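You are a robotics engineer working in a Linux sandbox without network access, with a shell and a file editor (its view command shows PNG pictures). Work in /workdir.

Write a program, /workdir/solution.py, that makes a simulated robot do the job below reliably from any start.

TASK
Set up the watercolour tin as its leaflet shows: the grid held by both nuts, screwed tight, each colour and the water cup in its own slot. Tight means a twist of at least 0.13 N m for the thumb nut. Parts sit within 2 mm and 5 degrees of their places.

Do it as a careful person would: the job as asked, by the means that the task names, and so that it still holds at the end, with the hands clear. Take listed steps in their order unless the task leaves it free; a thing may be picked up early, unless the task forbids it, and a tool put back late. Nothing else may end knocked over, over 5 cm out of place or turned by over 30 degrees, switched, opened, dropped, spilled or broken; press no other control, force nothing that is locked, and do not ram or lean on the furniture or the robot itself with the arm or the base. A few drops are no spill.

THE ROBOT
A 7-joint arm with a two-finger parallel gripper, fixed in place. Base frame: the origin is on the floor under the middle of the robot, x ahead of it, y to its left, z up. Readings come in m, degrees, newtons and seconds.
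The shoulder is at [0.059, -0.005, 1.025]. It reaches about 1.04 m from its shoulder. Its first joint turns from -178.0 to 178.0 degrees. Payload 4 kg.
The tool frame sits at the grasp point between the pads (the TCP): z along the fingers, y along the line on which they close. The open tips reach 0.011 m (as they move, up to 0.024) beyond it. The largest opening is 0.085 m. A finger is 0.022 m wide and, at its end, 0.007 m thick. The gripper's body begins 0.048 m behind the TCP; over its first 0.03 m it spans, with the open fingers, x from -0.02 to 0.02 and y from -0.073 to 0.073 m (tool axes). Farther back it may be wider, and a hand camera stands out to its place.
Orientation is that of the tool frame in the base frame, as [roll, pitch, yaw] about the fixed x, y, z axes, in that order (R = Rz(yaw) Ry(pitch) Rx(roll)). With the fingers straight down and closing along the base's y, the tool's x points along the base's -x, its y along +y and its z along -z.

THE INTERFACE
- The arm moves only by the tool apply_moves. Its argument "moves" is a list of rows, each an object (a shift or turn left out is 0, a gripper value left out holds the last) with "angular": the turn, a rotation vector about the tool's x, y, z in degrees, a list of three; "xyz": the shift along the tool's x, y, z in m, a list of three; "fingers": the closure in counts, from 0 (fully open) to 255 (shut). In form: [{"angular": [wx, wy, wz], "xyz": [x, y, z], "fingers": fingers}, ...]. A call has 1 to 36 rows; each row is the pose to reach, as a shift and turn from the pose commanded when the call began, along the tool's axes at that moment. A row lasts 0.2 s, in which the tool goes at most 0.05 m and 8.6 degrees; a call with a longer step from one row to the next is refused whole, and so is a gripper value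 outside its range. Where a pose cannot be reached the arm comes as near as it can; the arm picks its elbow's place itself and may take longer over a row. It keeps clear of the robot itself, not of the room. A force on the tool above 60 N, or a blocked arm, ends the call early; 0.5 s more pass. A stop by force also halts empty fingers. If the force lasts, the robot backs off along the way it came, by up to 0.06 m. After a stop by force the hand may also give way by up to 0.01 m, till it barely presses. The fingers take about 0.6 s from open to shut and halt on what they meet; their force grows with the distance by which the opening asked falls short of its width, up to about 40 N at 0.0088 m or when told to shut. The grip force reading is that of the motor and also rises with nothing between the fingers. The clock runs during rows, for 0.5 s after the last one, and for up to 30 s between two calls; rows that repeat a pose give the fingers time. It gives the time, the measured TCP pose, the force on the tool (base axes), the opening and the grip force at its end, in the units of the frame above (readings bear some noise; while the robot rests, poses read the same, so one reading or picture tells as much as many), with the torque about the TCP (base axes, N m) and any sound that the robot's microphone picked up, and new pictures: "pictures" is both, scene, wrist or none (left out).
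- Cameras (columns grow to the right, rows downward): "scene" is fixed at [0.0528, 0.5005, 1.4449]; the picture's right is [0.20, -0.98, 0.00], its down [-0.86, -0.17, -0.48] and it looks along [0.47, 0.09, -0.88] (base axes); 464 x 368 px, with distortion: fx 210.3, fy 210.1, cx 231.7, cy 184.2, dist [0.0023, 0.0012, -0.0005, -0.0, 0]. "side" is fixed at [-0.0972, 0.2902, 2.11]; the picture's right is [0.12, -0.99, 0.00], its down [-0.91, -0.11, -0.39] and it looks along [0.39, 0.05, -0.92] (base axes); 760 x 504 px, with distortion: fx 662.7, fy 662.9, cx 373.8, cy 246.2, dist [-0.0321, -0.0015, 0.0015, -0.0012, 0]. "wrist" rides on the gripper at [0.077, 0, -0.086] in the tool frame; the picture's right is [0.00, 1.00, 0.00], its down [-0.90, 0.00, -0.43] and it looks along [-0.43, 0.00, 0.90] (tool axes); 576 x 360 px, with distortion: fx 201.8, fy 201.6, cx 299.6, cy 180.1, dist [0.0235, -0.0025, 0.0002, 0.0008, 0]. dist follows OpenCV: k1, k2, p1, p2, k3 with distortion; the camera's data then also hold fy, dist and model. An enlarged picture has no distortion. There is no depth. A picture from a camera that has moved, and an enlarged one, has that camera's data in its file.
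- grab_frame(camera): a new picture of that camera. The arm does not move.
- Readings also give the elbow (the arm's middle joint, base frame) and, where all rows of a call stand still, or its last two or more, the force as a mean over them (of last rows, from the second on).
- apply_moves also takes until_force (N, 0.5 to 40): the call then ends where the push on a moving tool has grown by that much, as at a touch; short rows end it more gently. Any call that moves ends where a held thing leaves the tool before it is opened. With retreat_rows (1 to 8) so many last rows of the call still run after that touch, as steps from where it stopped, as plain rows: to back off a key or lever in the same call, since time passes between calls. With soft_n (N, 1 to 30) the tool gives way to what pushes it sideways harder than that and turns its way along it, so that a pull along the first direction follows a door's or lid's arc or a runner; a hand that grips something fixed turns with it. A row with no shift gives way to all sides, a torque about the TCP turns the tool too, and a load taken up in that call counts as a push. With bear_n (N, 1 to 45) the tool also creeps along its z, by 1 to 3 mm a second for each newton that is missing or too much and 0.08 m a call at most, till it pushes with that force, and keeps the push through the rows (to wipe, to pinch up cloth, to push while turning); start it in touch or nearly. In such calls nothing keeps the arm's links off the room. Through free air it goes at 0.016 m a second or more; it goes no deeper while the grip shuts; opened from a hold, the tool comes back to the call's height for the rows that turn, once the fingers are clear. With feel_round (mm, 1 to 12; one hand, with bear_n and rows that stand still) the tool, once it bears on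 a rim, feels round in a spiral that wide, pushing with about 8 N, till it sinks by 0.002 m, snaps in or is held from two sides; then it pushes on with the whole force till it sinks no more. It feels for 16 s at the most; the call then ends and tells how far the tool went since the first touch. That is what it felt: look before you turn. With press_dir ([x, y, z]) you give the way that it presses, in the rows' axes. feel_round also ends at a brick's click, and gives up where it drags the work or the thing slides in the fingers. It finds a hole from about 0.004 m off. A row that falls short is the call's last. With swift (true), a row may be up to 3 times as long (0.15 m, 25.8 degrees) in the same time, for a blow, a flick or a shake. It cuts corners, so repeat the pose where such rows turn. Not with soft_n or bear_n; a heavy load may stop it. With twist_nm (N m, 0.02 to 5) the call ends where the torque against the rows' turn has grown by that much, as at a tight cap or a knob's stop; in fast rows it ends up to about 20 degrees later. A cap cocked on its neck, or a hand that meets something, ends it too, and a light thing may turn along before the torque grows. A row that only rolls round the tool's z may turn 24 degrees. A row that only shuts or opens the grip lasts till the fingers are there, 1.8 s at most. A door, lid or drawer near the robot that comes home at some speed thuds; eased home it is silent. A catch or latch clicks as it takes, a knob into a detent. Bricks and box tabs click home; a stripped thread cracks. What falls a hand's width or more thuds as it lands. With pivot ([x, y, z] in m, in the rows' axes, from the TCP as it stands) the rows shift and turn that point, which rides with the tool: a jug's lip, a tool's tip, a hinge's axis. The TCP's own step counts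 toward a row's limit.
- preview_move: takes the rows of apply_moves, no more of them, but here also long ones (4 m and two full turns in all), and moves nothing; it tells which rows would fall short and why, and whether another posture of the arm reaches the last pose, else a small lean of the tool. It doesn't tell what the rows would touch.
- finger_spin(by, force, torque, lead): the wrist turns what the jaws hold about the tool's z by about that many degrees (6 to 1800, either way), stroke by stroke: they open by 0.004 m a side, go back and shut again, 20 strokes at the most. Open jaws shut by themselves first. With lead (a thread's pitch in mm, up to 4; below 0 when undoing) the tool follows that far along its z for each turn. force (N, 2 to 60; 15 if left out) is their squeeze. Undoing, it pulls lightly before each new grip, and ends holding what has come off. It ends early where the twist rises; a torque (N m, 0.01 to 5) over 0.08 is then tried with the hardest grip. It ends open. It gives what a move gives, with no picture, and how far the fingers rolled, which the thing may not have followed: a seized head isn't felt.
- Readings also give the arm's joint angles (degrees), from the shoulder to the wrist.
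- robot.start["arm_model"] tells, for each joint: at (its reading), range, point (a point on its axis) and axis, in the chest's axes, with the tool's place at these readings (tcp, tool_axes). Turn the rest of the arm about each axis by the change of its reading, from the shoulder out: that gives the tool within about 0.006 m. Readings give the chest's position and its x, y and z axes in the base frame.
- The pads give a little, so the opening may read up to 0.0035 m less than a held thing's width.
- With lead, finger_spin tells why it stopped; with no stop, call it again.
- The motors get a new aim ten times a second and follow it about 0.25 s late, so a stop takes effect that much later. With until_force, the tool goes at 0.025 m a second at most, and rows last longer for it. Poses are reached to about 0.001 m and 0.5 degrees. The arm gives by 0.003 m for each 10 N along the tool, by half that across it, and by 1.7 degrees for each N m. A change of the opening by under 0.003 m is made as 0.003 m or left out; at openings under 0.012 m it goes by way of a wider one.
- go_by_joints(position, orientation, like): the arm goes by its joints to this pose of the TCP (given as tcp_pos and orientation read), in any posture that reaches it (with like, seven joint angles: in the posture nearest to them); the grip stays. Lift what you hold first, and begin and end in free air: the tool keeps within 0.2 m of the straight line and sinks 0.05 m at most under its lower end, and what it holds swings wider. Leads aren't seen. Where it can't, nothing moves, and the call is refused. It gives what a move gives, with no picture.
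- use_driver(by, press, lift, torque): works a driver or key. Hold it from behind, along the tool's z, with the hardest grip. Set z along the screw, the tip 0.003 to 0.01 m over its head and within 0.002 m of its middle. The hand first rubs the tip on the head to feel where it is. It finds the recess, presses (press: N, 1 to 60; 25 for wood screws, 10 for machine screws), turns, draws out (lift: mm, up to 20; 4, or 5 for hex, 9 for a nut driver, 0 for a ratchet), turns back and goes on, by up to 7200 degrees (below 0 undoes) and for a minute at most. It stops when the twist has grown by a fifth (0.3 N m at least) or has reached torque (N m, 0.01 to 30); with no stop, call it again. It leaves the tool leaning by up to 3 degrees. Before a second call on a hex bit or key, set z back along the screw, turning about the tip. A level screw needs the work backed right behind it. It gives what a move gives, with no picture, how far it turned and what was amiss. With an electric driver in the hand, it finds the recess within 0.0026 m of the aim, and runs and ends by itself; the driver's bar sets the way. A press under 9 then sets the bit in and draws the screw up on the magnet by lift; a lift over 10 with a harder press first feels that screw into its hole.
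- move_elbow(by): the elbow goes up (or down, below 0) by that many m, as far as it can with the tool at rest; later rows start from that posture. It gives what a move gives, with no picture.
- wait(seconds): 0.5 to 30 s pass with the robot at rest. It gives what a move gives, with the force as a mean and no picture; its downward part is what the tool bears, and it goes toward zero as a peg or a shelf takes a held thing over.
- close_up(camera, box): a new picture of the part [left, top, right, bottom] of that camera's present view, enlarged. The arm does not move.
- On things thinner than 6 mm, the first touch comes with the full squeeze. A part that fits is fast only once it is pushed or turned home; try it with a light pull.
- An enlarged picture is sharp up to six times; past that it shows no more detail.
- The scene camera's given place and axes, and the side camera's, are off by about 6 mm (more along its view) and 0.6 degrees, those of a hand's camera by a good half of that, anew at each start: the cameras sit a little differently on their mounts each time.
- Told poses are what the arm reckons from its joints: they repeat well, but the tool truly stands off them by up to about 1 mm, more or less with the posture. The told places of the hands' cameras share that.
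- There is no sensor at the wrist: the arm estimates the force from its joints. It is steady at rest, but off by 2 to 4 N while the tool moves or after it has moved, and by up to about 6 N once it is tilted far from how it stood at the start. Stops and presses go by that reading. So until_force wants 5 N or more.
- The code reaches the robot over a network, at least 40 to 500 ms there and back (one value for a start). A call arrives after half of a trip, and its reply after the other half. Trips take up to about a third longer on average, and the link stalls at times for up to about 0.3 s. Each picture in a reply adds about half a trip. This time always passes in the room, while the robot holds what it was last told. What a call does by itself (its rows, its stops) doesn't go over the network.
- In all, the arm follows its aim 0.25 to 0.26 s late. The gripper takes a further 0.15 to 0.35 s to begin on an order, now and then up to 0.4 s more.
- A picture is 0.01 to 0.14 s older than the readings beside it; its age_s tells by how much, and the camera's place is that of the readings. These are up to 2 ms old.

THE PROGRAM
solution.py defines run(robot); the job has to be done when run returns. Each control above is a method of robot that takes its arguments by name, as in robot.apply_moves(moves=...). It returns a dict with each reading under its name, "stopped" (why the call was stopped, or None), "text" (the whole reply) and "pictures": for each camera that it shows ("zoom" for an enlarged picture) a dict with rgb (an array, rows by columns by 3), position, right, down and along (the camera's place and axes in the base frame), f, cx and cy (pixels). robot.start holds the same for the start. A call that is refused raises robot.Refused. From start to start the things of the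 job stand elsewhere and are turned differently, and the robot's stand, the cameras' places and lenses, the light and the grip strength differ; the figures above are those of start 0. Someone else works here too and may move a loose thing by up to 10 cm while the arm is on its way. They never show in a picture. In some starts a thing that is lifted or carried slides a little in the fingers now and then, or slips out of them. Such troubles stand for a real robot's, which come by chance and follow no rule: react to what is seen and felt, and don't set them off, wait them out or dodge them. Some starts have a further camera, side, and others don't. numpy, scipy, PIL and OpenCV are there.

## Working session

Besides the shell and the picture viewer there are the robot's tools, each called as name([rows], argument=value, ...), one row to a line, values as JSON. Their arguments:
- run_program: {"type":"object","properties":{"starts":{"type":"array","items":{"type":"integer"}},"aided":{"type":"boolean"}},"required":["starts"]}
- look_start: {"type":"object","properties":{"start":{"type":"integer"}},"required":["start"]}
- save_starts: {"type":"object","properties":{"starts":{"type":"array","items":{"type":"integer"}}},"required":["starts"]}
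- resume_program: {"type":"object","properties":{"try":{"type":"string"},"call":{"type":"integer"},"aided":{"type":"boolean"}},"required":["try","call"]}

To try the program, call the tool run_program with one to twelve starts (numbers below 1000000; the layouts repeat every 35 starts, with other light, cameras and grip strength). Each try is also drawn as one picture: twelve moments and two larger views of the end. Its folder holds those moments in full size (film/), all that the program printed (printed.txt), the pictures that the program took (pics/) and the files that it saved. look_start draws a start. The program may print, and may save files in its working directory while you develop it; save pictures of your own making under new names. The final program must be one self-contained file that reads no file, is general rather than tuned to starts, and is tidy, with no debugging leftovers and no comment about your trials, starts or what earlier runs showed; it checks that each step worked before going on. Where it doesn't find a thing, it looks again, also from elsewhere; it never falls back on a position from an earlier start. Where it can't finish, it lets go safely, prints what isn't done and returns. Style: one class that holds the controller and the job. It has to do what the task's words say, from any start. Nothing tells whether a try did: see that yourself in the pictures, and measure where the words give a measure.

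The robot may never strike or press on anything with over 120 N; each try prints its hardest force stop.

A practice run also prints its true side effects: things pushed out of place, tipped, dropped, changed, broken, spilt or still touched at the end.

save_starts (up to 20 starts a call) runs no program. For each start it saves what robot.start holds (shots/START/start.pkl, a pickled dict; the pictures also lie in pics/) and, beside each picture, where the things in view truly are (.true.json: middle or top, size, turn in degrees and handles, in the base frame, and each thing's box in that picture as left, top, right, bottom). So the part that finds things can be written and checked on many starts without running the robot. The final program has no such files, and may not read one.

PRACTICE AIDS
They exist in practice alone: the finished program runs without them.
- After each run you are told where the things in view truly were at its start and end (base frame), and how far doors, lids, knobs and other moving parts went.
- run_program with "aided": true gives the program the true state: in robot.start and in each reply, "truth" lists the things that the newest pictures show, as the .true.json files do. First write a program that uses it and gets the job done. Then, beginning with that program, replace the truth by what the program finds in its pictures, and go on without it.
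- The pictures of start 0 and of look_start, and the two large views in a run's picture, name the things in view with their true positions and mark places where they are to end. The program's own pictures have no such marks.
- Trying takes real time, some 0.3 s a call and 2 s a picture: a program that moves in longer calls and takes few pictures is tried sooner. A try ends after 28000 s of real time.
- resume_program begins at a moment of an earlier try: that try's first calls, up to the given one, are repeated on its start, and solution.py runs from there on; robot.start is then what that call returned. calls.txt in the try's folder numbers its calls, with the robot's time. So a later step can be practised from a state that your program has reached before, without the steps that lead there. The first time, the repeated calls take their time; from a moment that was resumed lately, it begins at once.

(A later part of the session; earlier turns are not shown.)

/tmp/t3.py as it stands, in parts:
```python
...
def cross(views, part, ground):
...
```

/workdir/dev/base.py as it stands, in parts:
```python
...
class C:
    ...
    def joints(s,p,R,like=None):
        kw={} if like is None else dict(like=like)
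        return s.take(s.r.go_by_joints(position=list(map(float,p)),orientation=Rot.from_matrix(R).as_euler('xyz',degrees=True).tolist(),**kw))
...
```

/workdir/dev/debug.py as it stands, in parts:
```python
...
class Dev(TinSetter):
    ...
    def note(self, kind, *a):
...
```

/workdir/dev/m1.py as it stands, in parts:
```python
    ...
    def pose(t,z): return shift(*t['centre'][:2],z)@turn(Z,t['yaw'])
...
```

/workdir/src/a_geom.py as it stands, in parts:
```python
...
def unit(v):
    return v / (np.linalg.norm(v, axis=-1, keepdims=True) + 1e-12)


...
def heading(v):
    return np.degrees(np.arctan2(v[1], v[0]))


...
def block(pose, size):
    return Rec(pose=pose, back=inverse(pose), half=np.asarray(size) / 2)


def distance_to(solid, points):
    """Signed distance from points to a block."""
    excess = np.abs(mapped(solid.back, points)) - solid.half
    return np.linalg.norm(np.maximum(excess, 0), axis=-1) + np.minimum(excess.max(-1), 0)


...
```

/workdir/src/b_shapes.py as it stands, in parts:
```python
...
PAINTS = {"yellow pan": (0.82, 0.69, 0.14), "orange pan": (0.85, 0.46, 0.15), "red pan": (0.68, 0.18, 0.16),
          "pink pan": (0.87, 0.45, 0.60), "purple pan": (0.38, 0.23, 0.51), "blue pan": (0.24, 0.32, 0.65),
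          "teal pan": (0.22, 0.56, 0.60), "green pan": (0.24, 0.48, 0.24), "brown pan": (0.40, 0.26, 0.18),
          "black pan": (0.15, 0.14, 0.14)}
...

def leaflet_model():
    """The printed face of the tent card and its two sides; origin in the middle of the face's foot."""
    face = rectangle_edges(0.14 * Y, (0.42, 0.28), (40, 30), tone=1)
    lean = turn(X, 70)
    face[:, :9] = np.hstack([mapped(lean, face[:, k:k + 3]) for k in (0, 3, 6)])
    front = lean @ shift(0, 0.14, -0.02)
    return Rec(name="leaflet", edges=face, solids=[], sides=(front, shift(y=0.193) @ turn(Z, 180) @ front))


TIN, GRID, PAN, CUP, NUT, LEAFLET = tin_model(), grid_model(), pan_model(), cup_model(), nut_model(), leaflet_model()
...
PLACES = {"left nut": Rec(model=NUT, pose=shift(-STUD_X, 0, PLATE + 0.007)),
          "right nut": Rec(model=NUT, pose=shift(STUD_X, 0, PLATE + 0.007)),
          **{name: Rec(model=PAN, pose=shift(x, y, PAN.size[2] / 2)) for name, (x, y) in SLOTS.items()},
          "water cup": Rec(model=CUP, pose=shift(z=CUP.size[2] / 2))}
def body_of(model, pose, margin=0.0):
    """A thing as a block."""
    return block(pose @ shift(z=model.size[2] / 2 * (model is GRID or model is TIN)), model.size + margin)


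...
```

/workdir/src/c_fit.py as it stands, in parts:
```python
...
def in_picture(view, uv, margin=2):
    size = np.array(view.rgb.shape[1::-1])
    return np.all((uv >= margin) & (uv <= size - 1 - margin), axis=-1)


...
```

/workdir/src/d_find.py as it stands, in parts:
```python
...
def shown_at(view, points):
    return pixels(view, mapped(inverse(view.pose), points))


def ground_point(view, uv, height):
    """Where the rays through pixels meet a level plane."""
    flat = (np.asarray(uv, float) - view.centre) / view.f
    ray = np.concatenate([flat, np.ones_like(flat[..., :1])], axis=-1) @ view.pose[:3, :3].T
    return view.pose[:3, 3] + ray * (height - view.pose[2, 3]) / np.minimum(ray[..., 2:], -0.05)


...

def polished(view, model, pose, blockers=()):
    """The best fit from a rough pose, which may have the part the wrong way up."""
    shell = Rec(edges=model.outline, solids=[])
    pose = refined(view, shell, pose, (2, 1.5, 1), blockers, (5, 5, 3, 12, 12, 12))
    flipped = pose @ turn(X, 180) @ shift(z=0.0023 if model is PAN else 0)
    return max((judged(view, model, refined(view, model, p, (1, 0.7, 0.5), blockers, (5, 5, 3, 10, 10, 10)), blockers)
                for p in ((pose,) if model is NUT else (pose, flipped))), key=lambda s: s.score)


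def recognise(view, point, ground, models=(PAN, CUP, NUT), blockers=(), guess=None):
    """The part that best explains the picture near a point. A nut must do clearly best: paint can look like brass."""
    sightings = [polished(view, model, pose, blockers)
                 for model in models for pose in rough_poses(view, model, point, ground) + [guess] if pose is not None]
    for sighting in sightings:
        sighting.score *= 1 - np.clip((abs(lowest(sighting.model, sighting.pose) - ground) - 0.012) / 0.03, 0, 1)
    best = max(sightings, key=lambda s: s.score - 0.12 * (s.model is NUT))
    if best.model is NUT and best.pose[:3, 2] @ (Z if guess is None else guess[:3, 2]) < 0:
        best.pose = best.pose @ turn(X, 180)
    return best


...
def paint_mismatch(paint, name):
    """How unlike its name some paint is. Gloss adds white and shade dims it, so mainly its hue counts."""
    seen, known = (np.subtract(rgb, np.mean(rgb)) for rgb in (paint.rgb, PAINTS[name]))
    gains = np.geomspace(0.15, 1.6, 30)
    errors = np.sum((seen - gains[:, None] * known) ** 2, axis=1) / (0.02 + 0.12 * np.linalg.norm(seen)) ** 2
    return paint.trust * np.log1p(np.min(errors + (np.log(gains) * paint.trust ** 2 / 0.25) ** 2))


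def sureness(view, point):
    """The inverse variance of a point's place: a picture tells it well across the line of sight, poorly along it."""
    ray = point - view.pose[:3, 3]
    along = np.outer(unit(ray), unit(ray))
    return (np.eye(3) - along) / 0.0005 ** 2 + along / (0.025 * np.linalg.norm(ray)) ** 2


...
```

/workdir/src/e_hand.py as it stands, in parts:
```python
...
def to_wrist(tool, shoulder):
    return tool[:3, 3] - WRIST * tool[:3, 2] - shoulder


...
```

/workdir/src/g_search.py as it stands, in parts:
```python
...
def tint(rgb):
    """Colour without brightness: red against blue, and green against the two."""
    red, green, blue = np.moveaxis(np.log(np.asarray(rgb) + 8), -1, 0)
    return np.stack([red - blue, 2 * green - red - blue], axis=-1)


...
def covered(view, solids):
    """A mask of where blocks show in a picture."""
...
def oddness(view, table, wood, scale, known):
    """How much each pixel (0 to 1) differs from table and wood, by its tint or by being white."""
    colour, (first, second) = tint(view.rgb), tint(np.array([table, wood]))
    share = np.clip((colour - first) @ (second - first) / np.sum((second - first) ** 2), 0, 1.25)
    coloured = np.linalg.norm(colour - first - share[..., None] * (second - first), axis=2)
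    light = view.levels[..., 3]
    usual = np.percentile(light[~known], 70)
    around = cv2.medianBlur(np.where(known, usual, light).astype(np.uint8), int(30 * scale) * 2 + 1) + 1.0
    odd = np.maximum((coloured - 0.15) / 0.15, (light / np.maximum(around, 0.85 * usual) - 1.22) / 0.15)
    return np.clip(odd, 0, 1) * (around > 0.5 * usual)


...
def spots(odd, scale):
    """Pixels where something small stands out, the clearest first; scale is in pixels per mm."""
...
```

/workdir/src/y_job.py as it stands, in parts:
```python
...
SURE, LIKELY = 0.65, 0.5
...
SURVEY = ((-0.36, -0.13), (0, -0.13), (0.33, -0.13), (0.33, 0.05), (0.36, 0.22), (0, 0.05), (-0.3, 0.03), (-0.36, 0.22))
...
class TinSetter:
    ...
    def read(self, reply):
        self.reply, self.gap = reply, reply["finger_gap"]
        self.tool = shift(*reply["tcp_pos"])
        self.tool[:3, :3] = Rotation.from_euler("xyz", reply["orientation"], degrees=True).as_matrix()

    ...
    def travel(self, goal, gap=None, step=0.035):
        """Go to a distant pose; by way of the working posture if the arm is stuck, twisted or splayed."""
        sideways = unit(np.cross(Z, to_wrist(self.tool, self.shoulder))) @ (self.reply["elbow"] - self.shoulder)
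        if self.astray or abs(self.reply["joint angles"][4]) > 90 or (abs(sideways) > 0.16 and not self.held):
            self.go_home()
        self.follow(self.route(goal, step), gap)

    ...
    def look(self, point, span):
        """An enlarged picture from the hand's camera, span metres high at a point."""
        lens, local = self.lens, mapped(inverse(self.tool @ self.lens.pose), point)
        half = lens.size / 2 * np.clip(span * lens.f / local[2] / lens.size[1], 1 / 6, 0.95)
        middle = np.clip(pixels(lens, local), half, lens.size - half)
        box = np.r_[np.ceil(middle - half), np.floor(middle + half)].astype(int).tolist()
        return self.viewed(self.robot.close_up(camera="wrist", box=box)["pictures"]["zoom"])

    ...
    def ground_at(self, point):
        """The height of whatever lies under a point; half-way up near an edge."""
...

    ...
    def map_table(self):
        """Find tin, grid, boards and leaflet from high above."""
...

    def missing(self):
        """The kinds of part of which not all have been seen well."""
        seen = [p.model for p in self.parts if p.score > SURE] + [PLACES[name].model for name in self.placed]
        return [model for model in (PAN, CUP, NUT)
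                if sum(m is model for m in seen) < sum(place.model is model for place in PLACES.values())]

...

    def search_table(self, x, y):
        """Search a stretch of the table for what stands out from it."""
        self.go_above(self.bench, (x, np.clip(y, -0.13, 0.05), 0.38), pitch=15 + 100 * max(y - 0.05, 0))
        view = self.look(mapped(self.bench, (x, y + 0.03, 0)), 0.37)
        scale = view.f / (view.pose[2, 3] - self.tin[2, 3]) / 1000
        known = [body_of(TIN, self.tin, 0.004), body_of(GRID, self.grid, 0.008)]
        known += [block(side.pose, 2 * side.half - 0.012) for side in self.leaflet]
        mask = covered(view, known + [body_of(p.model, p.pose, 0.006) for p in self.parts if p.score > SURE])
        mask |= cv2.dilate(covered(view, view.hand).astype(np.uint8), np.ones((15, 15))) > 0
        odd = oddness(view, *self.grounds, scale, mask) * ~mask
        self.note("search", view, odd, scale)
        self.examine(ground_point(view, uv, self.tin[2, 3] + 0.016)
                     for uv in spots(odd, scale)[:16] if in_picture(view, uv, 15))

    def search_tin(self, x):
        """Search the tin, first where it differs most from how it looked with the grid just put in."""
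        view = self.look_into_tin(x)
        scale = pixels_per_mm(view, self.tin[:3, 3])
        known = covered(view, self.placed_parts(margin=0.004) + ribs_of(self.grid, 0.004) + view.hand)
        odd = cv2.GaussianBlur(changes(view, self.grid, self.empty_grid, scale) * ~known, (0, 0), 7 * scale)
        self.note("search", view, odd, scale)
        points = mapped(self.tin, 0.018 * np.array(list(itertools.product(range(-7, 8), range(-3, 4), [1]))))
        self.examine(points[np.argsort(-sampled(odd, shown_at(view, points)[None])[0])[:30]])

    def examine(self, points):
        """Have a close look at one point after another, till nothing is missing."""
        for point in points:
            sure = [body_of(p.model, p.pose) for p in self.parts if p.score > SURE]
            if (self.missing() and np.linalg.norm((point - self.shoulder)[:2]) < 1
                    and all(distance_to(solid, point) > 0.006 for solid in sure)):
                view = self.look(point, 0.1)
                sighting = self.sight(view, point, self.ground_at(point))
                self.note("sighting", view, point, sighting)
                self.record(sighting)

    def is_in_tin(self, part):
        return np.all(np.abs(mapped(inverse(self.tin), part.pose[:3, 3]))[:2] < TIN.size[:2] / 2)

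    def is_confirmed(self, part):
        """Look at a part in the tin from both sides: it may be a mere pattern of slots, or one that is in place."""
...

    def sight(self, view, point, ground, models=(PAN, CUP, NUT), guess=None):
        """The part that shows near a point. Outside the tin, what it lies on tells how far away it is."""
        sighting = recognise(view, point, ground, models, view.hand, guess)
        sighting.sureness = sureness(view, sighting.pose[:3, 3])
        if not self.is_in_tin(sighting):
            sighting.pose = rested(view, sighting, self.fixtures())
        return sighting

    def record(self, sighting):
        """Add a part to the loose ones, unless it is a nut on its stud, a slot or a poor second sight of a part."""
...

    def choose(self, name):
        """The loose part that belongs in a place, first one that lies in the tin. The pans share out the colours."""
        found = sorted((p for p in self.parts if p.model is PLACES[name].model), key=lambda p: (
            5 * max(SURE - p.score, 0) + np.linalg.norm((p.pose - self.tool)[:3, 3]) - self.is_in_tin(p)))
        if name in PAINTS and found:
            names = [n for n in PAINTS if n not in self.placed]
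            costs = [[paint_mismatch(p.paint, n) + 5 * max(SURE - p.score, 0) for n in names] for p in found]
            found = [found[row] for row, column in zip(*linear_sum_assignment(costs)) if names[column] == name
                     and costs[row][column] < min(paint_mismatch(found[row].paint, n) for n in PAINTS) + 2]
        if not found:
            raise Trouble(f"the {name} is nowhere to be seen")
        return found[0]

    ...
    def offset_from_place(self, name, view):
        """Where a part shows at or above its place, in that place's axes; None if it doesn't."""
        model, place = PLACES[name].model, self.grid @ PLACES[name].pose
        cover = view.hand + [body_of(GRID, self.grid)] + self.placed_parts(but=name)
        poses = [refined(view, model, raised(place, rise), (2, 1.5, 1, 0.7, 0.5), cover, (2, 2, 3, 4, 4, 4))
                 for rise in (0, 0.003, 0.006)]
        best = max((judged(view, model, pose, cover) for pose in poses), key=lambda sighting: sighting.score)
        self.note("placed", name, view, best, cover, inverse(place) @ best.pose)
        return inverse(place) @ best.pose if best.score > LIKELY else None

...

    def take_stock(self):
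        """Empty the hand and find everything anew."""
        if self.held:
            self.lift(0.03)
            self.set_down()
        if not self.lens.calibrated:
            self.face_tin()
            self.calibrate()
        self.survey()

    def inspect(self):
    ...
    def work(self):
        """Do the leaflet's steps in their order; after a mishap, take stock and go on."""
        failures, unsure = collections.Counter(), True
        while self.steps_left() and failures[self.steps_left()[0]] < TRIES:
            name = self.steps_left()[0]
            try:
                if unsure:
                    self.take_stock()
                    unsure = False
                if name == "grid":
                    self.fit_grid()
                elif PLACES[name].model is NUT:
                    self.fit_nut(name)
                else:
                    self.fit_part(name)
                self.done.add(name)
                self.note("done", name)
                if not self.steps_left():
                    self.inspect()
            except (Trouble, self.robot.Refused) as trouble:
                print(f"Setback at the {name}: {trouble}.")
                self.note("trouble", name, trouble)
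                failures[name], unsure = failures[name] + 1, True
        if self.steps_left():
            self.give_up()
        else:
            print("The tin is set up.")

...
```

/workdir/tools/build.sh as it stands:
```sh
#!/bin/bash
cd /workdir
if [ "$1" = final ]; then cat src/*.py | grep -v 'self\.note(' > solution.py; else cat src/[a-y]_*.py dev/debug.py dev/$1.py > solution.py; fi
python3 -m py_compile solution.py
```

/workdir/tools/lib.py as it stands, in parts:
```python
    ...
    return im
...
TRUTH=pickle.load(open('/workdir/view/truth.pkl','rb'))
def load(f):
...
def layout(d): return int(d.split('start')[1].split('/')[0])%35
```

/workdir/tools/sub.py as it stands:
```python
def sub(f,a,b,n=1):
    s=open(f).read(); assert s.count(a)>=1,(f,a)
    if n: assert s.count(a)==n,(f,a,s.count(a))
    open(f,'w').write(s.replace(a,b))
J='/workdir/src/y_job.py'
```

View /workdir/runs/030_start3516/v078_odd.jpg

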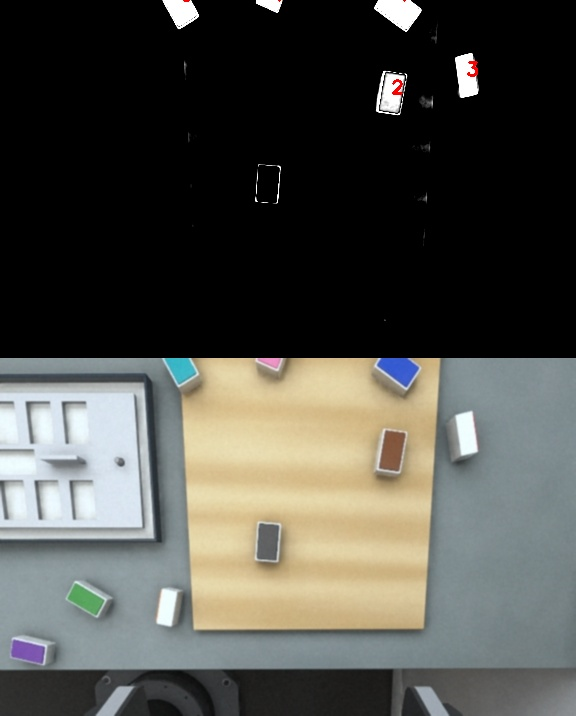

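```bash
cd /workdir && cp -r src /tmp/src_v1 && cat > /tmp/e1.py <<'E'
exec(open('/workdir/tools/sub.py').read())
B='/workdir/src/b_shapes.py'; D='/workdir/src/d_find.py'
sub(B,'''leaflet_model()

# The leaflet's''','''leaflet_model()
SMALL_PARTS = (PAN, CUP, NUT)

# The leaflet's''')
sub(D,"def recognise(view, point, ground, models=(PAN, CUP, NUT), blockers=(), guess=None):","def recognise(view, point, ground, models, blockers, guess=None):")
s=open(J).read()
a=s.index('    def missing(self):'); b=s.index('    def search_table')
s=s[:a]+'''    def lacks(self, models):
        """Whether some part of these kinds has not been seen well."""
        seen = [p.model for p in self.parts if p.score > SURE] + [PLACES[name].model for name in self.placed]
        return any(sum(m is model for m in seen) < sum(place.model is model for place in PLACES.values())
                   for model in models)

    def survey(self, name):
        """Find every loose thing anew: on the table and, if the one for this step may have fallen there, in the tin."""
        self.map_table()
        self.parts = []
        for x, y in np.add(SURVEY, next(self.sidesteps)):
            if self.lacks(SMALL_PARTS):
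                self.search_table(x, y)
        for x in (0, -0.08, 0.08):
            if name in PLACES and self.lacks([PLACES[name].model]):
                self.search_tin(x + next(self.sidesteps)[0] / 3, PLACES[name].model)
                self.parts = [p for p in self.parts if not self.is_in_tin(p) or self.is_confirmed(p)]

'''+s[b:]
a=s.index('    def examine(self, points):'); b=s.index('    def is_in_tin')
s=s[:a]+'''    def examine(self, points, models):
        """Have a close look at one point after another, till no part of these kinds is lacking."""
        for point in points:
            sure = [body_of(p.model, p.pose) for p in self.parts if p.score > SURE]
            if (self.lacks(models) and np.linalg.norm((point - self.shoulder)[:2]) < 1
                    and all(distance_to(solid, point) > 0.006 for solid in sure)):
                view = self.look(point, 0.1)
                sighting = self.sight(view, point, self.ground_at(point), models)
                if LIKELY - 0.1 < sighting.score < SURE + 0.15:  # the point may have been off the part's middle
                    middle = sighting.pose[:3, 3]
                    sighting = max(sighting, self.sight(view, middle, self.ground_at(middle), models), key=score_of)
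                self.note("sighting", view, point, sighting)
                self.record(sighting)

'''+s[b:]
a=s.index('    def choose(self, name):'); b=s.index('        if not found:')
s=s[:a]+'''    def choose(self, name):
        """The loose part for a place, first one that lies in the tin. The surest pans share out the colours."""
        found = sorted((p for p in self.parts if p.model is PLACES[name].model),
                       key=lambda p: np.linalg.norm((p.pose - self.tool)[:3, 3]) - 2 * p.score - self.is_in_tin(p))
        if name in PAINTS and found:
            names = [n for n in PAINTS if n not in self.placed]
            costs = [[paint_mismatch(p.paint, n) - 10 * p.score for n in names] for p in found]
            found = [found[row] for row, column in zip(*linear_sum_assignment(costs)) if names[column] == name]
            found = [p for p in found if paint_mismatch(p.paint, name) < min(paint_mismatch(p.paint, n) for n in PAINTS) + 2]
'''+s[b:]
open(J,'w').write(s)
sub(J,"            found = [p for p in found if paint_mismatch(p.paint, name) < min(paint_mismatch(p.paint, n) for n in PAINTS) + 2]\n","            found = [p for p in found if may_be(p.paint, name)]\n")
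sub(D,'''def sureness(view''','''def may_be(paint, name):
    """Whether no other name suits some paint far better."""
    return paint_mismatch(paint, name) < min(paint_mismatch(paint, other) for other in PAINTS) + 2


def sureness(view''')
sub(D,'''def polished(view''','''def score_of(sighting):
    return sighting.score


def polished(view''')
sub(D,"(pose, flipped))), key=lambda s: s.score)","(pose, flipped))), key=score_of)")
sub(J,"key=lambda sighting: sighting.score)","key=score_of)")
sub(J,"""        self.examine(ground_point(view, uv, self.tin[2, 3] + 0.016)
                     for uv in spots(odd, scale)[:16] if in_picture(view, uv, 15))""","""        places = [uv for uv in spots(odd, scale)[:16] if in_picture(view, uv, 15)]
        self.examine([ground_point(view, uv, self.tin[2, 3] + 0.016) for uv in places], SMALL_PARTS)""")
sub(J,"def search_tin(self, x):","def search_tin(self, x, model):")
sub(J,"[None])[0])[:30]])","[None])[0])[:30]], [model])")
sub(J,"def sight(self, view, point, ground, models=(PAN, CUP, NUT), guess=None):","def sight(self, view, point, ground, models, guess=None):")
sub(J,"def take_stock(self):","def take_stock(self, name):")
sub(J,"        self.survey()\n","        self.survey(name)\n")
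sub(J,"self.take_stock()","self.take_stock(name)")
E
python3 /tmp/e1.py; grep -n 'missing' src/*.py dev/debug.py | head -3
cat > /tmp/t8.py <<'E'
exec(open('/workdir/tools/lib.py').read())
from multiprocessing import Pool
cv2.setNumThreads(1)
def odd2(view, table, wood, scale, known, dark):
    colour, (first, second) = tint(view.rgb), tint(np.array([table, wood]))
    share = np.clip((colour - first) @ (second - first) / np.sum((second - first) ** 2), 0, 1.25)
    coloured = np.linalg.norm(colour - first - share[..., None] * (second - first), axis=2)
    light = view.levels[..., 3]
    usual = np.percentile(light[~known], 70)
    around = cv2.medianBlur(np.where(known, usual, light).astype(np.uint8), int(30 * scale) * 2 + 1) + 1.0
    odd = np.maximum((coloured - 0.15) / 0.15, (light / np.maximum(around, 0.85 * usual) - 1.22) / 0.15)
    if dark:
        bright = view.rgb.max(2); ar = cv2.medianBlur(bright.astype(np.uint8), int(30 * scale) * 2 + 1) + 1.0
        odd = np.maximum(odd, (dark - bright / ar) / 0.1)
    return np.clip(odd, 0, 1) * (around > 0.5 * usual)
DS=(0,0.6,0.7,0.8)
def job(d):
    tr=TRUTH[layout(d)]; out=[]
    names=[]
    for l in open(d+'/log.txt'):
        l=l.split()
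        if len(l)>2 and l[2] in('fit','trouble'): break
        if len(l)>2 and l[2]=='search': names.append(l[-1])
    for n in names:
        v=load(f'{d}/{n}.pkl'); st=v.state; scale=v.f/(v.pose[2,3]-st['tin'][2,3])/1000
        known=[body_of(TIN,st['tin'],0.004),body_of(GRID,st['grid'],0.008)]+[block(s.pose,2*s.half-0.012) for s in st['leaflet']]
        mask=covered(v,known)|(cv2.dilate(covered(v,v.hand).astype(np.uint8),np.ones((15,15)))>0)
        T=[(t['name'],shown_at(v,np.array(t['centre']))) for t in tr if 'paint pan' in t['name'] or 'nut' in t['name'] or 'cup' in t['name']]
        V=[(k,u) for k,u in T if in_picture(v,u,25) and not mask[int(u[1]),int(u[0])]]
        row=[]
        for dk in DS:
            sp=spots(odd2(v,st['table'],st['wood'],scale,mask,dk)*~mask,scale)[:16]; sp=[u for u in sp if in_picture(v,u,15)]
            dist=lambda u,L:min([np.linalg.norm(u-x)/scale for x in L]+[999])
            row.append((len(V),[k for k,u in V if dist(u,sp)>13],sum(dist(u,[x for _,x in T])>25 for u in sp)))
        out.append(row)
    return out
ds=[d for r in ('023','024','025','026','027','028','030') for d in sorted(glob.glob(f'runs/{r}_start*'))]
with Pool(2) as P: R=sum(P.map(job,ds),[])
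for k,dk in enumerate(DS): print(dk,'views',len(R),'parts',sum(r[k][0] for r in R),'false',sum(r[k][2] for r in R),'missed',dict(collections.Counter(m.split()[0] for r in R for m in r[k][1])))
E
OMP_NUM_THREADS=1 python3 /tmp/t8.py
```

```text
multiprocessing.pool.RemoteTraceback: 
"""
Traceback (most recent call last):
  File "/tmp/t8.py", line 20, in job
    for l in open(d+'/log.txt'):
             ~~~~^^^^^^^^^^^^^^
FileNotFoundError: [Errno 2] No such file or directory: 'runs/023_start52/log.txt'
"""

The above exception was the direct cause of the following exception:

Traceback (most recent call last):
  File "/tmp/t8.py", line 38, in <module>
    with Pool(2) as P: R=sum(P.map(job,ds),[])
                             ~~~~~^^^^^^^^
FileNotFoundError: [Errno 2] No such file or directory: 'runs/023_start52/log.txt'
```

```bash
cd /workdir && sed -i "s/^with Pool(2)/ds=[d for d in ds if os.path.exists(d+'\/log.txt')]\nwith Pool(2)/" /tmp/t8.py && OMP_NUM_THREADS=1 python3 /tmp/t8.py 2>&1 | tail -5
```

```text
0 views 217 parts 922 false 99 missed {'water': 11, 'black': 10}
0.6 views 217 parts 922 false 403 missed {'water': 16}
0.7 views 217 parts 922 false 774 missed {'water': 21}
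0.8 views 217 parts 922 false 1384 missed {'water': 26, 'thumb': 1}
```

```bash
cd /workdir && python3 - <<'E'
s=open('/tmp/t8.py').read()
a=s.index("        bright = "); b=s.index("    return np.clip(odd")
s=s[:a]+"""        wooden = cv2.medianBlur((100 * share).astype(np.uint8), int(30 * scale) * 2 + 1) / 100
        odd = np.maximum(odd, (wooden - share - dark) / 0.15)
"""+s[b:]
s=s.replace("DS=(0,0.6,0.7,0.8)","DS=(0,0.4,0.5,0.6)").replace("[k for k,u in V if dist(u,sp)>13]","[k+'%.0f'%min(dist(u,sp),99) for k,u in V if dist(u,sp)>13]").replace("m.split()[0] for","m[:5]+m[-2:] for")
open('/tmp/t8.py','w').write(s)
E
OMP_NUM_THREADS=1 python3 /tmp/t8.py 2>&1 | tail -5
```

```text
0 views 217 parts 922 false 99 missed {'water15': 4, 'black58': 2, 'black13': 5, 'black99': 2, 'water13': 4, 'water16': 1, 'water14': 2, 'black15': 1}
0.4 views 217 parts 922 false 100 missed {'water15': 4, 'black13': 2, 'black99': 1, 'water13': 5, 'water16': 2, 'water14': 2, 'water17': 3, 'water18': 1}
0.5 views 217 parts 922 false 99 missed {'water15': 4, 'black13': 2, 'black99': 1, 'water13': 6, 'water16': 3, 'water14': 2, 'water17': 1}
0.6 views 217 parts 922 false 99 missed {'water15': 3, 'black13': 2, 'black99': 1, 'water13': 5, 'water16': 3, 'water14': 4}
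```

```bash
cd /workdir && cat > /tmp/e1.py <<'E'
exec(open('/workdir/tools/sub.py').read())
G='/workdir/src/g_search.py'
sub(G,'''differs from table and wood, by its tint or by being white."""''','''differs from table and wood: by its tint, by being white or by being grey on wood."""''')
sub(G,'''    light = view.levels[..., 3]
    usual = np.percentile(light[~known], 70)
    around = cv2.medianBlur(np.where(known, usual, light).astype(np.uint8), int(30 * scale) * 2 + 1) + 1.0
    odd = np.maximum((coloured - 0.15) / 0.15, (light / np.maximum(around, 0.85 * usual) - 1.22) / 0.15)
''','''    light, window = view.levels[..., 3], int(30 * scale) * 2 + 1
    usual = np.percentile(light[~known], 70)
    around = cv2.medianBlur(np.where(known, usual, light).astype(np.uint8), window) + 1.0
    grey = cv2.medianBlur((100 * share).astype(np.uint8), window) / 100 - share
    odd = np.max([coloured - 0.15, light / np.maximum(around, 0.85 * usual) - 1.22, grey - 0.5], axis=0) / 0.15
''')
E
python3 /tmp/e1.py && tools/build.sh final && awk 'length>120{print FILENAME": "FNR}' src/*.py; tools/build.sh m3
cat > /tmp/t9.py <<'E'
exec(open('/workdir/tools/lib.py').read())
# how far from their names do real paints measure? (all confident observations of the last runs)
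import re
rows=[]
for d in sorted(glob.glob('runs/0[23][0-9]_start*')):
    if not os.path.exists(d+'/log.txt') or d[5:8]<'024': continue
    last=None
    for l in open(d+'/log.txt'):
        w=l.split()
        if len(w)>4 and w[2]=='observe' and w[3]=='pan' and float(w[5])>.8 and float(w[7])<20: last=np.array(re.findall(r'\[([^\]]*)\]',l)[-1].split(),float)
        if len(w)>4 and w[2]=='done' and w[4]=='pan' and last is not None:
            p=Rec(rgb=last,trust=1.0); n=w[3]+' pan'; own=paint_mismatch(p,n); oth=min((paint_mismatch(p,k),k) for k in PAINTS if k!=n)
            rows.append((oth[0]-own,own,n,oth[1],d[5:],last)); last=None
rows.sort(key=lambda r:r[0]); print(len(rows),'max own %.2f'%max(r[1] for r in rows))
for r in rows[:8]: print('%.2f %.2f'%r[:2],*r[2:])
E
python3 /tmp/t9.py
```

```text
src/g_search.py: 124
392 max own 1.72
0.57 1.06 red pan pink pan 024_start25 [0.57 0.24 0.23]
0.67 1.05 orange pan red pan 024_start1 [0.67 0.38 0.2 ]
0.74 0.79 red pan pink pan 030_start2124 [0.65 0.28 0.28]
0.81 0.82 red pan pink pan 028_start46 [0.63 0.27 0.26]
0.92 0.86 orange pan red pan 028_start46 [0.75 0.45 0.25]
0.93 0.75 orange pan red pan 027_start36 [0.77 0.45 0.25]
1.03 0.84 orange pan red pan 030_start2124 [0.62 0.33 0.12]
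1.08 0.59 orange pan red pan 030_start3504 [0.85 0.51 0.3 ]
```

```bash
cd /workdir && python3 - <<'E'
exec(open('/workdir/tools/sub.py').read())
sub('/workdir/src/g_search.py','differs from table and wood: by its tint, by being white or by being grey on wood."""','differs from table and wood: by its tint, or as white, or as grey on wood."""')
E
awk 'length>120{print FILENAME": "FNR}' src/*.py; tools/build.sh m3; grep -h '!!!' runs/02[4-8]_start*/log.txt runs/030_start*/log.txt | sed 's/.*!!! //; s/|.*//; s/^[a-z]* [a-z]* \(the\|there\|forced\)/\1/; s/^grid //' | sed 's/the [a-z]* pan/the pan/' | sort | uniq -c | sort -rn | head -20; grep 'did not get' runs/02[4-8]_start*/log.txt runs/030_start*/log.txt | cut -c1-200
```

```text
     97 forced drop 
     21 there is no way to grip the pan 
     18 the nut slipped out of the fingers 
     16 the pan slipped out of the fingers 
     15 the pan is not where it was 
     14 the water cup is nowhere to be seen 
      9 the cup is not where it was 
      7 the fingers met something above the nut 
      6 the fingers missed the nut 
      5 the fingers missed the pan 
      4 the nut is not where it was 
      3 the cup slipped out of the fingers 
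      2 the tin is not where it was 
      2 the left nut is not on its stud 
      2 the grid slipped out of the fingers 
      2 the fingers met something above the pan 
      2 the fingers met something above the grid 
      1 the right nut sits askew in the fingers 
      1 the grid is not where it was 
      1 the fingers missed the grid 
```

```bash
cd /workdir && cat > solution.py <<'E'
def run(robot):
    print(robot.start["text"][:900])
E
```

```text
(no output)
```

resume_program(try="029_start2124", call=71, aided=true)

```text
start 2124: the program ran to its end; ended at 144 s after 0 calls; force stops 0; side effects: none; picture: runs/031_start2124/film.png
truly, at the start (base frame, m): studio paint tin middle [0.404, 0.311, 0.749], turned -45.0 degrees; pan grid middle [0.196, 0.531, 0.76], turned -50.0 degrees; water cup middle [0.018, 0.48, 0.751], turned -68.0 degrees; yellow paint pan middle [0.725, 0.039, 0.755], turned -156.0 degrees; orange paint pan middle [0.694, -0.032, 0.748], turned 127.0 degrees; red paint pan middle [0.52, 0.164, 0.757], turned 55.0 degrees; pink paint pan middle [0.386, 0.118, 0.748], turned 38.0 degrees; purple paint pan middle [0.614, 0.201, 0.757], turned 147.0 degrees; blue paint pan middle [0.505, -0.054, 0.748], turned -160.0 degrees; teal paint pan middle [0.749, 0.285, 0.748], turned 163.0 degrees; green paint pan middle [0.744, 0.093, 0.757], turned 20.0 degrees; brown paint pan middle [0.665, 0.056, 0.757], turned -53.0 degrees; black paint pan middle [0.339, 0.192, 0.748], turned 62.0 degrees; thumb nut middle [0.16, 0.313, 0.747], turned -98.0 degrees; thumb nut middle [0.222, 0.296, 0.747], turned -16.0 degrees; pan board middle [0.588, 0.085, 0.744], turned -45.0 degrees
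truly, at the end (base frame, m): studio paint tin middle [0.404, 0.311, 0.749], turned -45.0 degrees; pan grid middle [0.195, 0.532, 0.76], turned -51.0 degrees; water cup middle [0.018, 0.48, 0.751], turned -68.0 degrees; yellow paint pan middle [0.725, 0.039, 0.755], turned -156.0 degrees; orange paint pan middle [0.694, -0.032, 0.748], turned 127.0 degrees; red paint pan middle [0.52, 0.164, 0.757], turned 55.0 degrees; pink paint pan middle [0.386, 0.118, 0.748], turned 38.0 degrees; purple paint pan middle [0.614, 0.201, 0.757], turned 147.0 degrees; blue paint pan middle [0.505, -0.054, 0.748], turned -160.0 degrees; teal paint pan middle [0.749, 0.285, 0.748], turned 163.0 degrees; green paint pan middle [0.744, 0.093, 0.757], turned 20.0 degrees; brown paint pan middle [0.665, 0.056, 0.757], turned -53.0 degrees; black paint pan middle [0.339, 0.192, 0.748], turned 62.0 degrees; thumb nut middle [0.16, 0.313, 0.747], turned -98.0 degrees; thumb nut middle [0.222, 0.296, 0.747], turned -16.0 degrees; watercolour tin leaflet middle [0.56, 0.491, 0.873], turned -50.0 degrees
time_s: 143.5
tcp_pos: [0.4043, 0.3367, 0.9102]
orientation: [171.2, -8.7, 91.4]
ft_force: [0.5, -1.0, -0.2]
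wrist_torque: [0.26, 0.0, 0.03]
finger_gap: 0.0177
gripper_force: 0.1
joint angles: [175.2, -54.9, 93.0, 106.5, 66.9, 70.7, -9.2]
elbow: [0.4, -0.016, 1.2721]
out of reach, approached as far as the arm can: row 13 (row 13: joint 1 at its end (1 is at the shoulder); short by 0.003 m and 0.0 degrees)
joints allow a turn about the tool's z of: [170.0, -180.0]
chest position: [-0.0001, 0.0001, 1.0248]
chest axes: [[1.0, 0.0, 0.0], [0.0, 1.0, 0.0], [0.0, 0.0, 1.0]]
```

```bash
cd /workdir && tools/build.sh final && wc -l solution.py
```

```text
1730 solution.py
```

```bash
cd /workdir && python3 - <<'E'
import glob,re,numpy as np
D=[]
for f in sorted(glob.glob('runs/02[4-8]_start*/moves.txt')+glob.glob('runs/030_start*/moves.txt')):
    m=0;q1=0;first=True
    for l in open(f):
        a=re.search(r'\| t \S+ \[([^\]]*)\].* q \[([^\]]*)\]',l)
        if not a: continue
        if first: first=False; continue
        p=np.array(a.group(1).split(','),float); q=np.array(a.group(2).split(),float)
        d=abs(q[0]-np.degrees(np.arctan2(p[1],p[0]-0.05))); D.append(d); m=max(m,d); q1=max(q1,abs(q[0]))
    if m>90: print(f[5:-10],round(m),q1,end='; ')
D=np.array(D); print(len(D),[(t,int((D>t).sum())) for t in (70,80,90,100,120)])
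E
```

```text
024_start27 165 158.0; 025_start10 95 79.0; 025_start12 95 109.0; 025_start22 90 110.0; 026_start47 114 111.0; 027_start36 100 108.0; 027_start48 91 115.0; 028_start38 95 117.0; 028_start40 98 96.0; 028_start42 108 102.0; 15614 [(70, 78), (80, 42), (90, 34), (100, 27), (120, 23)]
```

```bash
cd /workdir && python3 - <<'E'
exec(open('/workdir/tools/sub.py').read())
sub(J,'''        sideways = unit(np.cross(Z, to_wrist(self.tool, self.shoulder))) @ (self.reply["elbow"] - self.shoulder)
        if self.astray or abs(self.reply["joint angles"][4]) > 90 or (abs(sideways) > 0.16 and not self.held):
''','''        joints, elbow = self.reply["joint angles"], self.reply["elbow"] - self.shoulder
        splayed = (abs(unit(np.cross(Z, to_wrist(self.tool, self.shoulder))) @ elbow) > 0.16
                   or abs(joints[0] - heading(self.tool[:3, 3] - self.shoulder)) > 120)
        if self.astray or abs(joints[4]) > 90 or (splayed and not self.held):
''')
E
tools/build.sh m7
```

```text
(no output)
```

run_program(starts=[3504,3516,3525,3532,3509], aided=true)

```text
start 3504: the program ran to its end; ended at 1683 s after 682 calls; force stops 0; side effects: none; picture: runs/032_start3504/film.png
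truly, at the start (base frame, m): studio paint tin middle [0.372, 0.42, 0.749], turned -56.0 degrees; pan grid middle [0.152, 0.639, 0.76], turned -45.0 degrees; water cup middle [-0.042, 0.601, 0.751], turned 126.0 degrees; yellow paint pan middle [0.319, 0.226, 0.748], turned -134.0 degrees; orange paint pan middle [0.65, 0.092, 0.753], turned -102.0 degrees; red paint pan middle [0.36, 0.186, 0.748], turned -169.0 degrees; pink paint pan middle [0.526, 0.308, 0.757], turned -20.0 degrees; purple paint pan middle [0.684, 0.208, 0.757], turned 47.0 degrees; blue paint pan middle [0.458, 0.23, 0.757], turned -30.0 degrees; teal paint pan middle [0.549, 0.028, 0.757], turned -173.0 degrees; green paint pan middle [0.535, 0.238, 0.757], turned 67.0 degrees; brown paint pan middle [0.63, 0.162, 0.757], turned -53.0 degrees; black paint pan middle [0.261, 0.315, 0.748], turned -119.0 degrees; thumb nut middle [0.039, 0.509, 0.747], turned 63.0 degrees; thumb nut middle [0.164, 0.386, 0.747], turned 33.0 degrees; pan board middle [0.553, 0.191, 0.744], turned -45.0 degrees
truly, at the end (base frame, m): studio paint tin middle [0.372, 0.417, 0.749], turned -56.0 degrees; pan grid middle [0.372, 0.417, 0.755], turned -57.0 degrees; water cup middle [0.372, 0.417, 0.758], turned 124.0 degrees; yellow paint pan middle [0.364, 0.493, 0.752], turned 123.0 degrees; orange paint pan middle [0.382, 0.465, 0.752], turned -57.0 degrees; red paint pan middle [0.401, 0.436, 0.752], turned 123.0 degrees; pink paint pan middle [0.42, 0.408, 0.752], turned -57.0 degrees; purple paint pan middle [0.439, 0.38, 0.752], turned 123.0 degrees; blue paint pan middle [0.305, 0.455, 0.752], turned -57.0 degrees; teal paint pan middle [0.324, 0.426, 0.752], turned 123.0 degrees; green paint pan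 middle [0.343, 0.398, 0.752], turned 124.0 degrees; brown paint pan middle [0.361, 0.37, 0.752], turned -56.0 degrees; black paint pan middle [0.38, 0.341, 0.752], turned -56.0 degrees; thumb nut middle [0.432, 0.327, 0.757], turned 30.0 degrees; thumb nut middle [0.312, 0.507, 0.757], turned 138.0 degrees; watercolour tin leaflet middle [0.552, 0.571, 0.873], turned -45.0 degrees
The tin is set up.

start 3516: the program ran to its end; ended at 2414 s after 990 calls; force stops 0; side effects: none; picture: runs/032_start3516/film.png
truly, at the start (base frame, m): studio paint tin middle [0.475, 0.311, 0.749], turned -45.0 degrees; pan grid middle [0.263, 0.539, 0.76], turned -42.0 degrees; water cup middle [0.099, 0.548, 0.763], turned 75.0 degrees; yellow paint pan middle [0.84, 0.162, 0.748], turned -81.0 degrees; orange paint pan middle [0.48, 0.108, 0.751], turned -87.0 degrees; red paint pan middle [0.796, 0.018, 0.751], turned -32.0 degrees; pink paint pan middle [0.722, 0.193, 0.757], turned -68.0 degrees; purple paint pan middle [0.343, 0.18, 0.748], turned 31.0 degrees; blue paint pan middle [0.786, 0.103, 0.757], turned 11.0 degrees; teal paint pan middle [0.653, 0.245, 0.757], turned -17.0 degrees; green paint pan middle [0.428, 0.172, 0.748], turned 13.0 degrees; brown paint pan middle [0.736, 0.056, 0.757], turned -53.0 degrees; black paint pan middle [0.598, 0.08, 0.757], turned -50.0 degrees; thumb nut middle [0.146, 0.4, 0.747], turned 68.0 degrees; thumb nut middle [0.265, 0.322, 0.747], turned 127.0 degrees; pan board middle [0.659, 0.085, 0.744], turned -45.0 degrees
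truly, at the end (base frame, m): studio paint tin middle [0.475, 0.31, 0.749], turned -46.0 degrees; pan grid middle [0.475, 0.31, 0.755], turned -46.0 degrees; water cup middle [0.475, 0.31, 0.758], turned 134.0 degrees; yellow paint pan middle [0.452, 0.384, 0.752], turned -46.0 degrees; orange paint pan middle [0.476, 0.359, 0.752], turned -46.0 degrees; red paint pan middle [0.5, 0.335, 0.752], turned 134.0 degrees; pink paint pan middle [0.523, 0.311, 0.752], turned -46.0 degrees; purple paint pan middle [0.547, 0.285, 0.752], turned -46.0 degrees; blue paint pan middle [0.402, 0.335, 0.752], turned 134.0 degrees; teal paint pan middle [0.426, 0.311, 0.752], turned -46.0 degrees; green paint pan middle [0.449, 0.286, 0.752], turned 134.0 degrees; brown paint pan middle [0.473, 0.262, 0.752], turned -46.0 degrees; black paint pan middle [0.497, 0.237, 0.752], turned -45.0 degrees; thumb nut middle [0.55, 0.232, 0.757], turned -53.0 degrees; thumb nut middle [0.4, 0.388, 0.757], turned -29.0 degrees; watercolour tin leaflet middle [0.654, 0.482, 0.873], turned -42.0 degrees
Setback at the left nut: the left nut is not on its stud.
Setback at the right nut: the nut slipped out of the fingers.
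Setback at the right nut: the nut slipped out of the fingers.
Setback at the black pan: the pan is not where it was.
Setback at the black pan: the pan slipped out of the fingers.
The tin is set up.

start 3525: the program ran to its end; ended at 1723 s after 684 calls; force stops 0; side effects: none; picture: runs/032_start3525/film.png
truly, at the start (base frame, m): studio paint tin middle [0.306, 0.407, 0.749], turned -44.0 degrees; pan grid middle [0.085, 0.649, 0.76], turned -46.0 degrees; water cup middle [-0.065, 0.621, 0.763], turned 120.0 degrees; yellow paint pan middle [0.42, 0.244, 0.757], turned 24.0 degrees; orange paint pan middle [0.388, 0.073, 0.748], turned 46.0 degrees; red paint pan middle [0.694, 0.189, 0.748], turned 97.0 degrees; pink paint pan middle [0.456, 0.435, 0.748], turned 157.0 degrees; purple paint pan middle [0.296, 0.236, 0.748], turned 26.0 degrees; blue paint pan middle [0.467, -0.013, 0.751], turned 178.0 degrees; teal paint pan middle [0.671, 0.311, 0.748], turned -97.0 degrees; green paint pan middle [0.512, 0.353, 0.757], turned -159.0 degrees; brown paint pan middle [0.57, 0.162, 0.757], turned -51.0 degrees; black paint pan middle [0.612, 0.383, 0.748], turned 148.0 degrees; thumb nut middle [0.03, 0.465, 0.747], turned -23.0 degrees; thumb nut middle [0.164, 0.307, 0.747], turned -38.0 degrees; pan board middle [0.492, 0.189, 0.744], turned -43.0 degrees
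truly, at the end (base frame, m): studio paint tin middle [0.305, 0.408, 0.749], turned -45.0 degrees; pan grid middle [0.305, 0.408, 0.755], turned -45.0 degrees; water cup middle [0.306, 0.408, 0.758], turned -45.0 degrees; yellow paint pan middle [0.281, 0.481, 0.752], turned -45.0 degrees; orange paint pan middle [0.306, 0.457, 0.752], turned 135.0 degrees; red paint pan middle [0.33, 0.433, 0.752], turned 135.0 degrees; pink paint pan middle [0.353, 0.409, 0.752], turned 135.0 degrees; purple paint pan middle [0.378, 0.385, 0.752], turned -45.0 degrees; blue paint pan middle [0.232, 0.432, 0.752], turned 135.0 degrees; teal paint pan middle [0.256, 0.408, 0.752], turned 135.0 degrees; green paint pan middle [0.281, 0.384, 0.752], turned 135.0 degrees; brown paint pan middle [0.304, 0.36, 0.752], turned -45.0 degrees; black paint pan middle [0.329, 0.336, 0.752], turned -45.0 degrees; thumb nut middle [0.382, 0.332, 0.757], turned -51.0 degrees; thumb nut middle [0.229, 0.485, 0.757], turned 144.0 degrees; watercolour tin leaflet middle [0.482, 0.603, 0.873], turned -45.0 degrees
The tin is set up.

start 3532: the program ran to its end; ended at 1655 s after 656 calls; force stops 0; side effects: none; picture: runs/032_start3532/film.png
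truly, at the start (base frame, m): studio paint tin middle [0.29, 0.498, 0.749], turned -45.0 degrees; pan grid middle [0.079, 0.72, 0.76], turned -47.0 degrees; water cup middle [-0.106, 0.659, 0.754], turned -9.0 degrees; yellow paint pan middle [0.604, 0.075, 0.748], turned 19.0 degrees; orange paint pan middle [0.429, 0.083, 0.748], turned 36.0 degrees; red paint pan middle [0.655, 0.218, 0.748], turned 75.0 degrees; pink paint pan middle [0.376, 0.226, 0.757], turned 129.0 degrees; purple paint pan middle [0.615, 0.145, 0.748], turned -170.0 degrees; blue paint pan middle [0.606, 0.391, 0.748], turned 73.0 degrees; teal paint pan middle [0.657, 0.431, 0.748], turned 31.0 degrees; green paint pan middle [0.449, 0.354, 0.757], turned 30.0 degrees; brown paint pan middle [0.559, 0.232, 0.757], turned -53.0 degrees; black paint pan middle [0.32, 0.302, 0.751], turned -52.0 degrees; thumb nut middle [-0.054, 0.617, 0.747], turned 72.0 degrees; thumb nut middle [0.112, 0.486, 0.747], turned -9.0 degrees; pan board middle [0.482, 0.262, 0.744], turned -45.0 degrees
truly, at the end (base frame, m): studio paint tin middle [0.291, 0.498, 0.749], turned -45.0 degrees; pan grid middle [0.29, 0.499, 0.755], turned -45.0 degrees; water cup middle [0.29, 0.498, 0.758], turned 135.0 degrees; yellow paint pan middle [0.267, 0.572, 0.752], turned -45.0 degrees; orange paint pan middle [0.292, 0.547, 0.752], turned 135.0 degrees; red paint pan middle [0.315, 0.524, 0.752], turned 134.0 degrees; pink paint pan middle [0.339, 0.499, 0.752], turned 135.0 degrees; purple paint pan middle [0.363, 0.474, 0.752], turned 135.0 degrees; blue paint pan middle [0.217, 0.522, 0.752], turned 135.0 degrees; teal paint pan middle [0.242, 0.499, 0.752], turned -45.0 degrees; green paint pan middle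 [0.265, 0.474, 0.752], turned -45.0 degrees; brown paint pan middle [0.289, 0.45, 0.752], turned -45.0 degrees; black paint pan middle [0.314, 0.426, 0.752], turned -45.0 degrees; thumb nut middle [0.367, 0.421, 0.757], turned 132.0 degrees; thumb nut middle [0.214, 0.575, 0.757], turned -45.0 degrees; pan board middle [0.482, 0.261, 0.744], turned -45.0 degrees
The tin is set up.

start 3509: the program ran to its end; ended at 1583 s after 641 calls; force stops 0; side effects: none; picture: runs/032_start3509/film.png
truly, at the start (base frame, m): studio paint tin middle [0.44, 0.417, 0.749], turned -45.0 degrees; pan grid middle [0.236, 0.64, 0.76], turned -49.0 degrees; water cup middle [0.054, 0.567, 0.754], turned -63.0 degrees; yellow paint pan middle [0.608, 0.371, 0.751], turned 143.0 degrees; orange paint pan middle [0.75, 0.228, 0.757], turned 136.0 degrees; red paint pan middle [0.459, 0.563, 0.748], turned -138.0 degrees; pink paint pan middle [0.64, -0.015, 0.748], turned -88.0 degrees; purple paint pan middle [0.523, 0.504, 0.748], turned -126.0 degrees; blue paint pan middle [0.458, 0.171, 0.757], turned 5.0 degrees; teal paint pan middle [0.531, 0.258, 0.757], turned 135.0 degrees; green paint pan middle [0.755, 0.12, 0.748], turned -168.0 degrees; brown paint pan middle [0.7, 0.162, 0.757], turned -53.0 degrees; black paint pan middle [0.362, 0.296, 0.748], turned -93.0 degrees; thumb nut middle [0.165, 0.59, 0.756], turned 46.0 degrees; thumb nut middle [0.144, 0.462, 0.747], turned -36.0 degrees; pan board middle [0.624, 0.191, 0.744], turned -45.0 degrees
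truly, at the end (base frame, m): studio paint tin middle [0.439, 0.419, 0.749], turned -45.0 degrees; pan grid middle [0.439, 0.419, 0.755], turned -45.0 degrees; water cup middle [0.44, 0.419, 0.758], turned 136.0 degrees; yellow paint pan middle [0.415, 0.492, 0.752], turned -45.0 degrees; orange paint pan middle [0.44, 0.468, 0.752], turned 135.0 degrees; red paint pan middle [0.463, 0.444, 0.752], turned -45.0 degrees; pink paint pan middle [0.487, 0.42, 0.752], turned -45.0 degrees; purple paint pan middle [0.512, 0.396, 0.752], turned -45.0 degrees; blue paint pan middle [0.366, 0.442, 0.752], turned -44.0 degrees; teal paint pan middle [0.39, 0.418, 0.752], turned 135.0 degrees; green paint pan middle [0.415, 0.395, 0.752], turned -45.0 degrees; brown paint pan middle [0.439, 0.371, 0.752], turned -45.0 degrees; black paint pan middle [0.464, 0.346, 0.752], turned -45.0 degrees; thumb nut middle [0.516, 0.343, 0.757], turned 0.0 degrees; thumb nut middle [0.363, 0.494, 0.757], turned -125.0 degrees; pan board middle [0.624, 0.191, 0.744], turned -45.0 degrees
The tin is set up.
```

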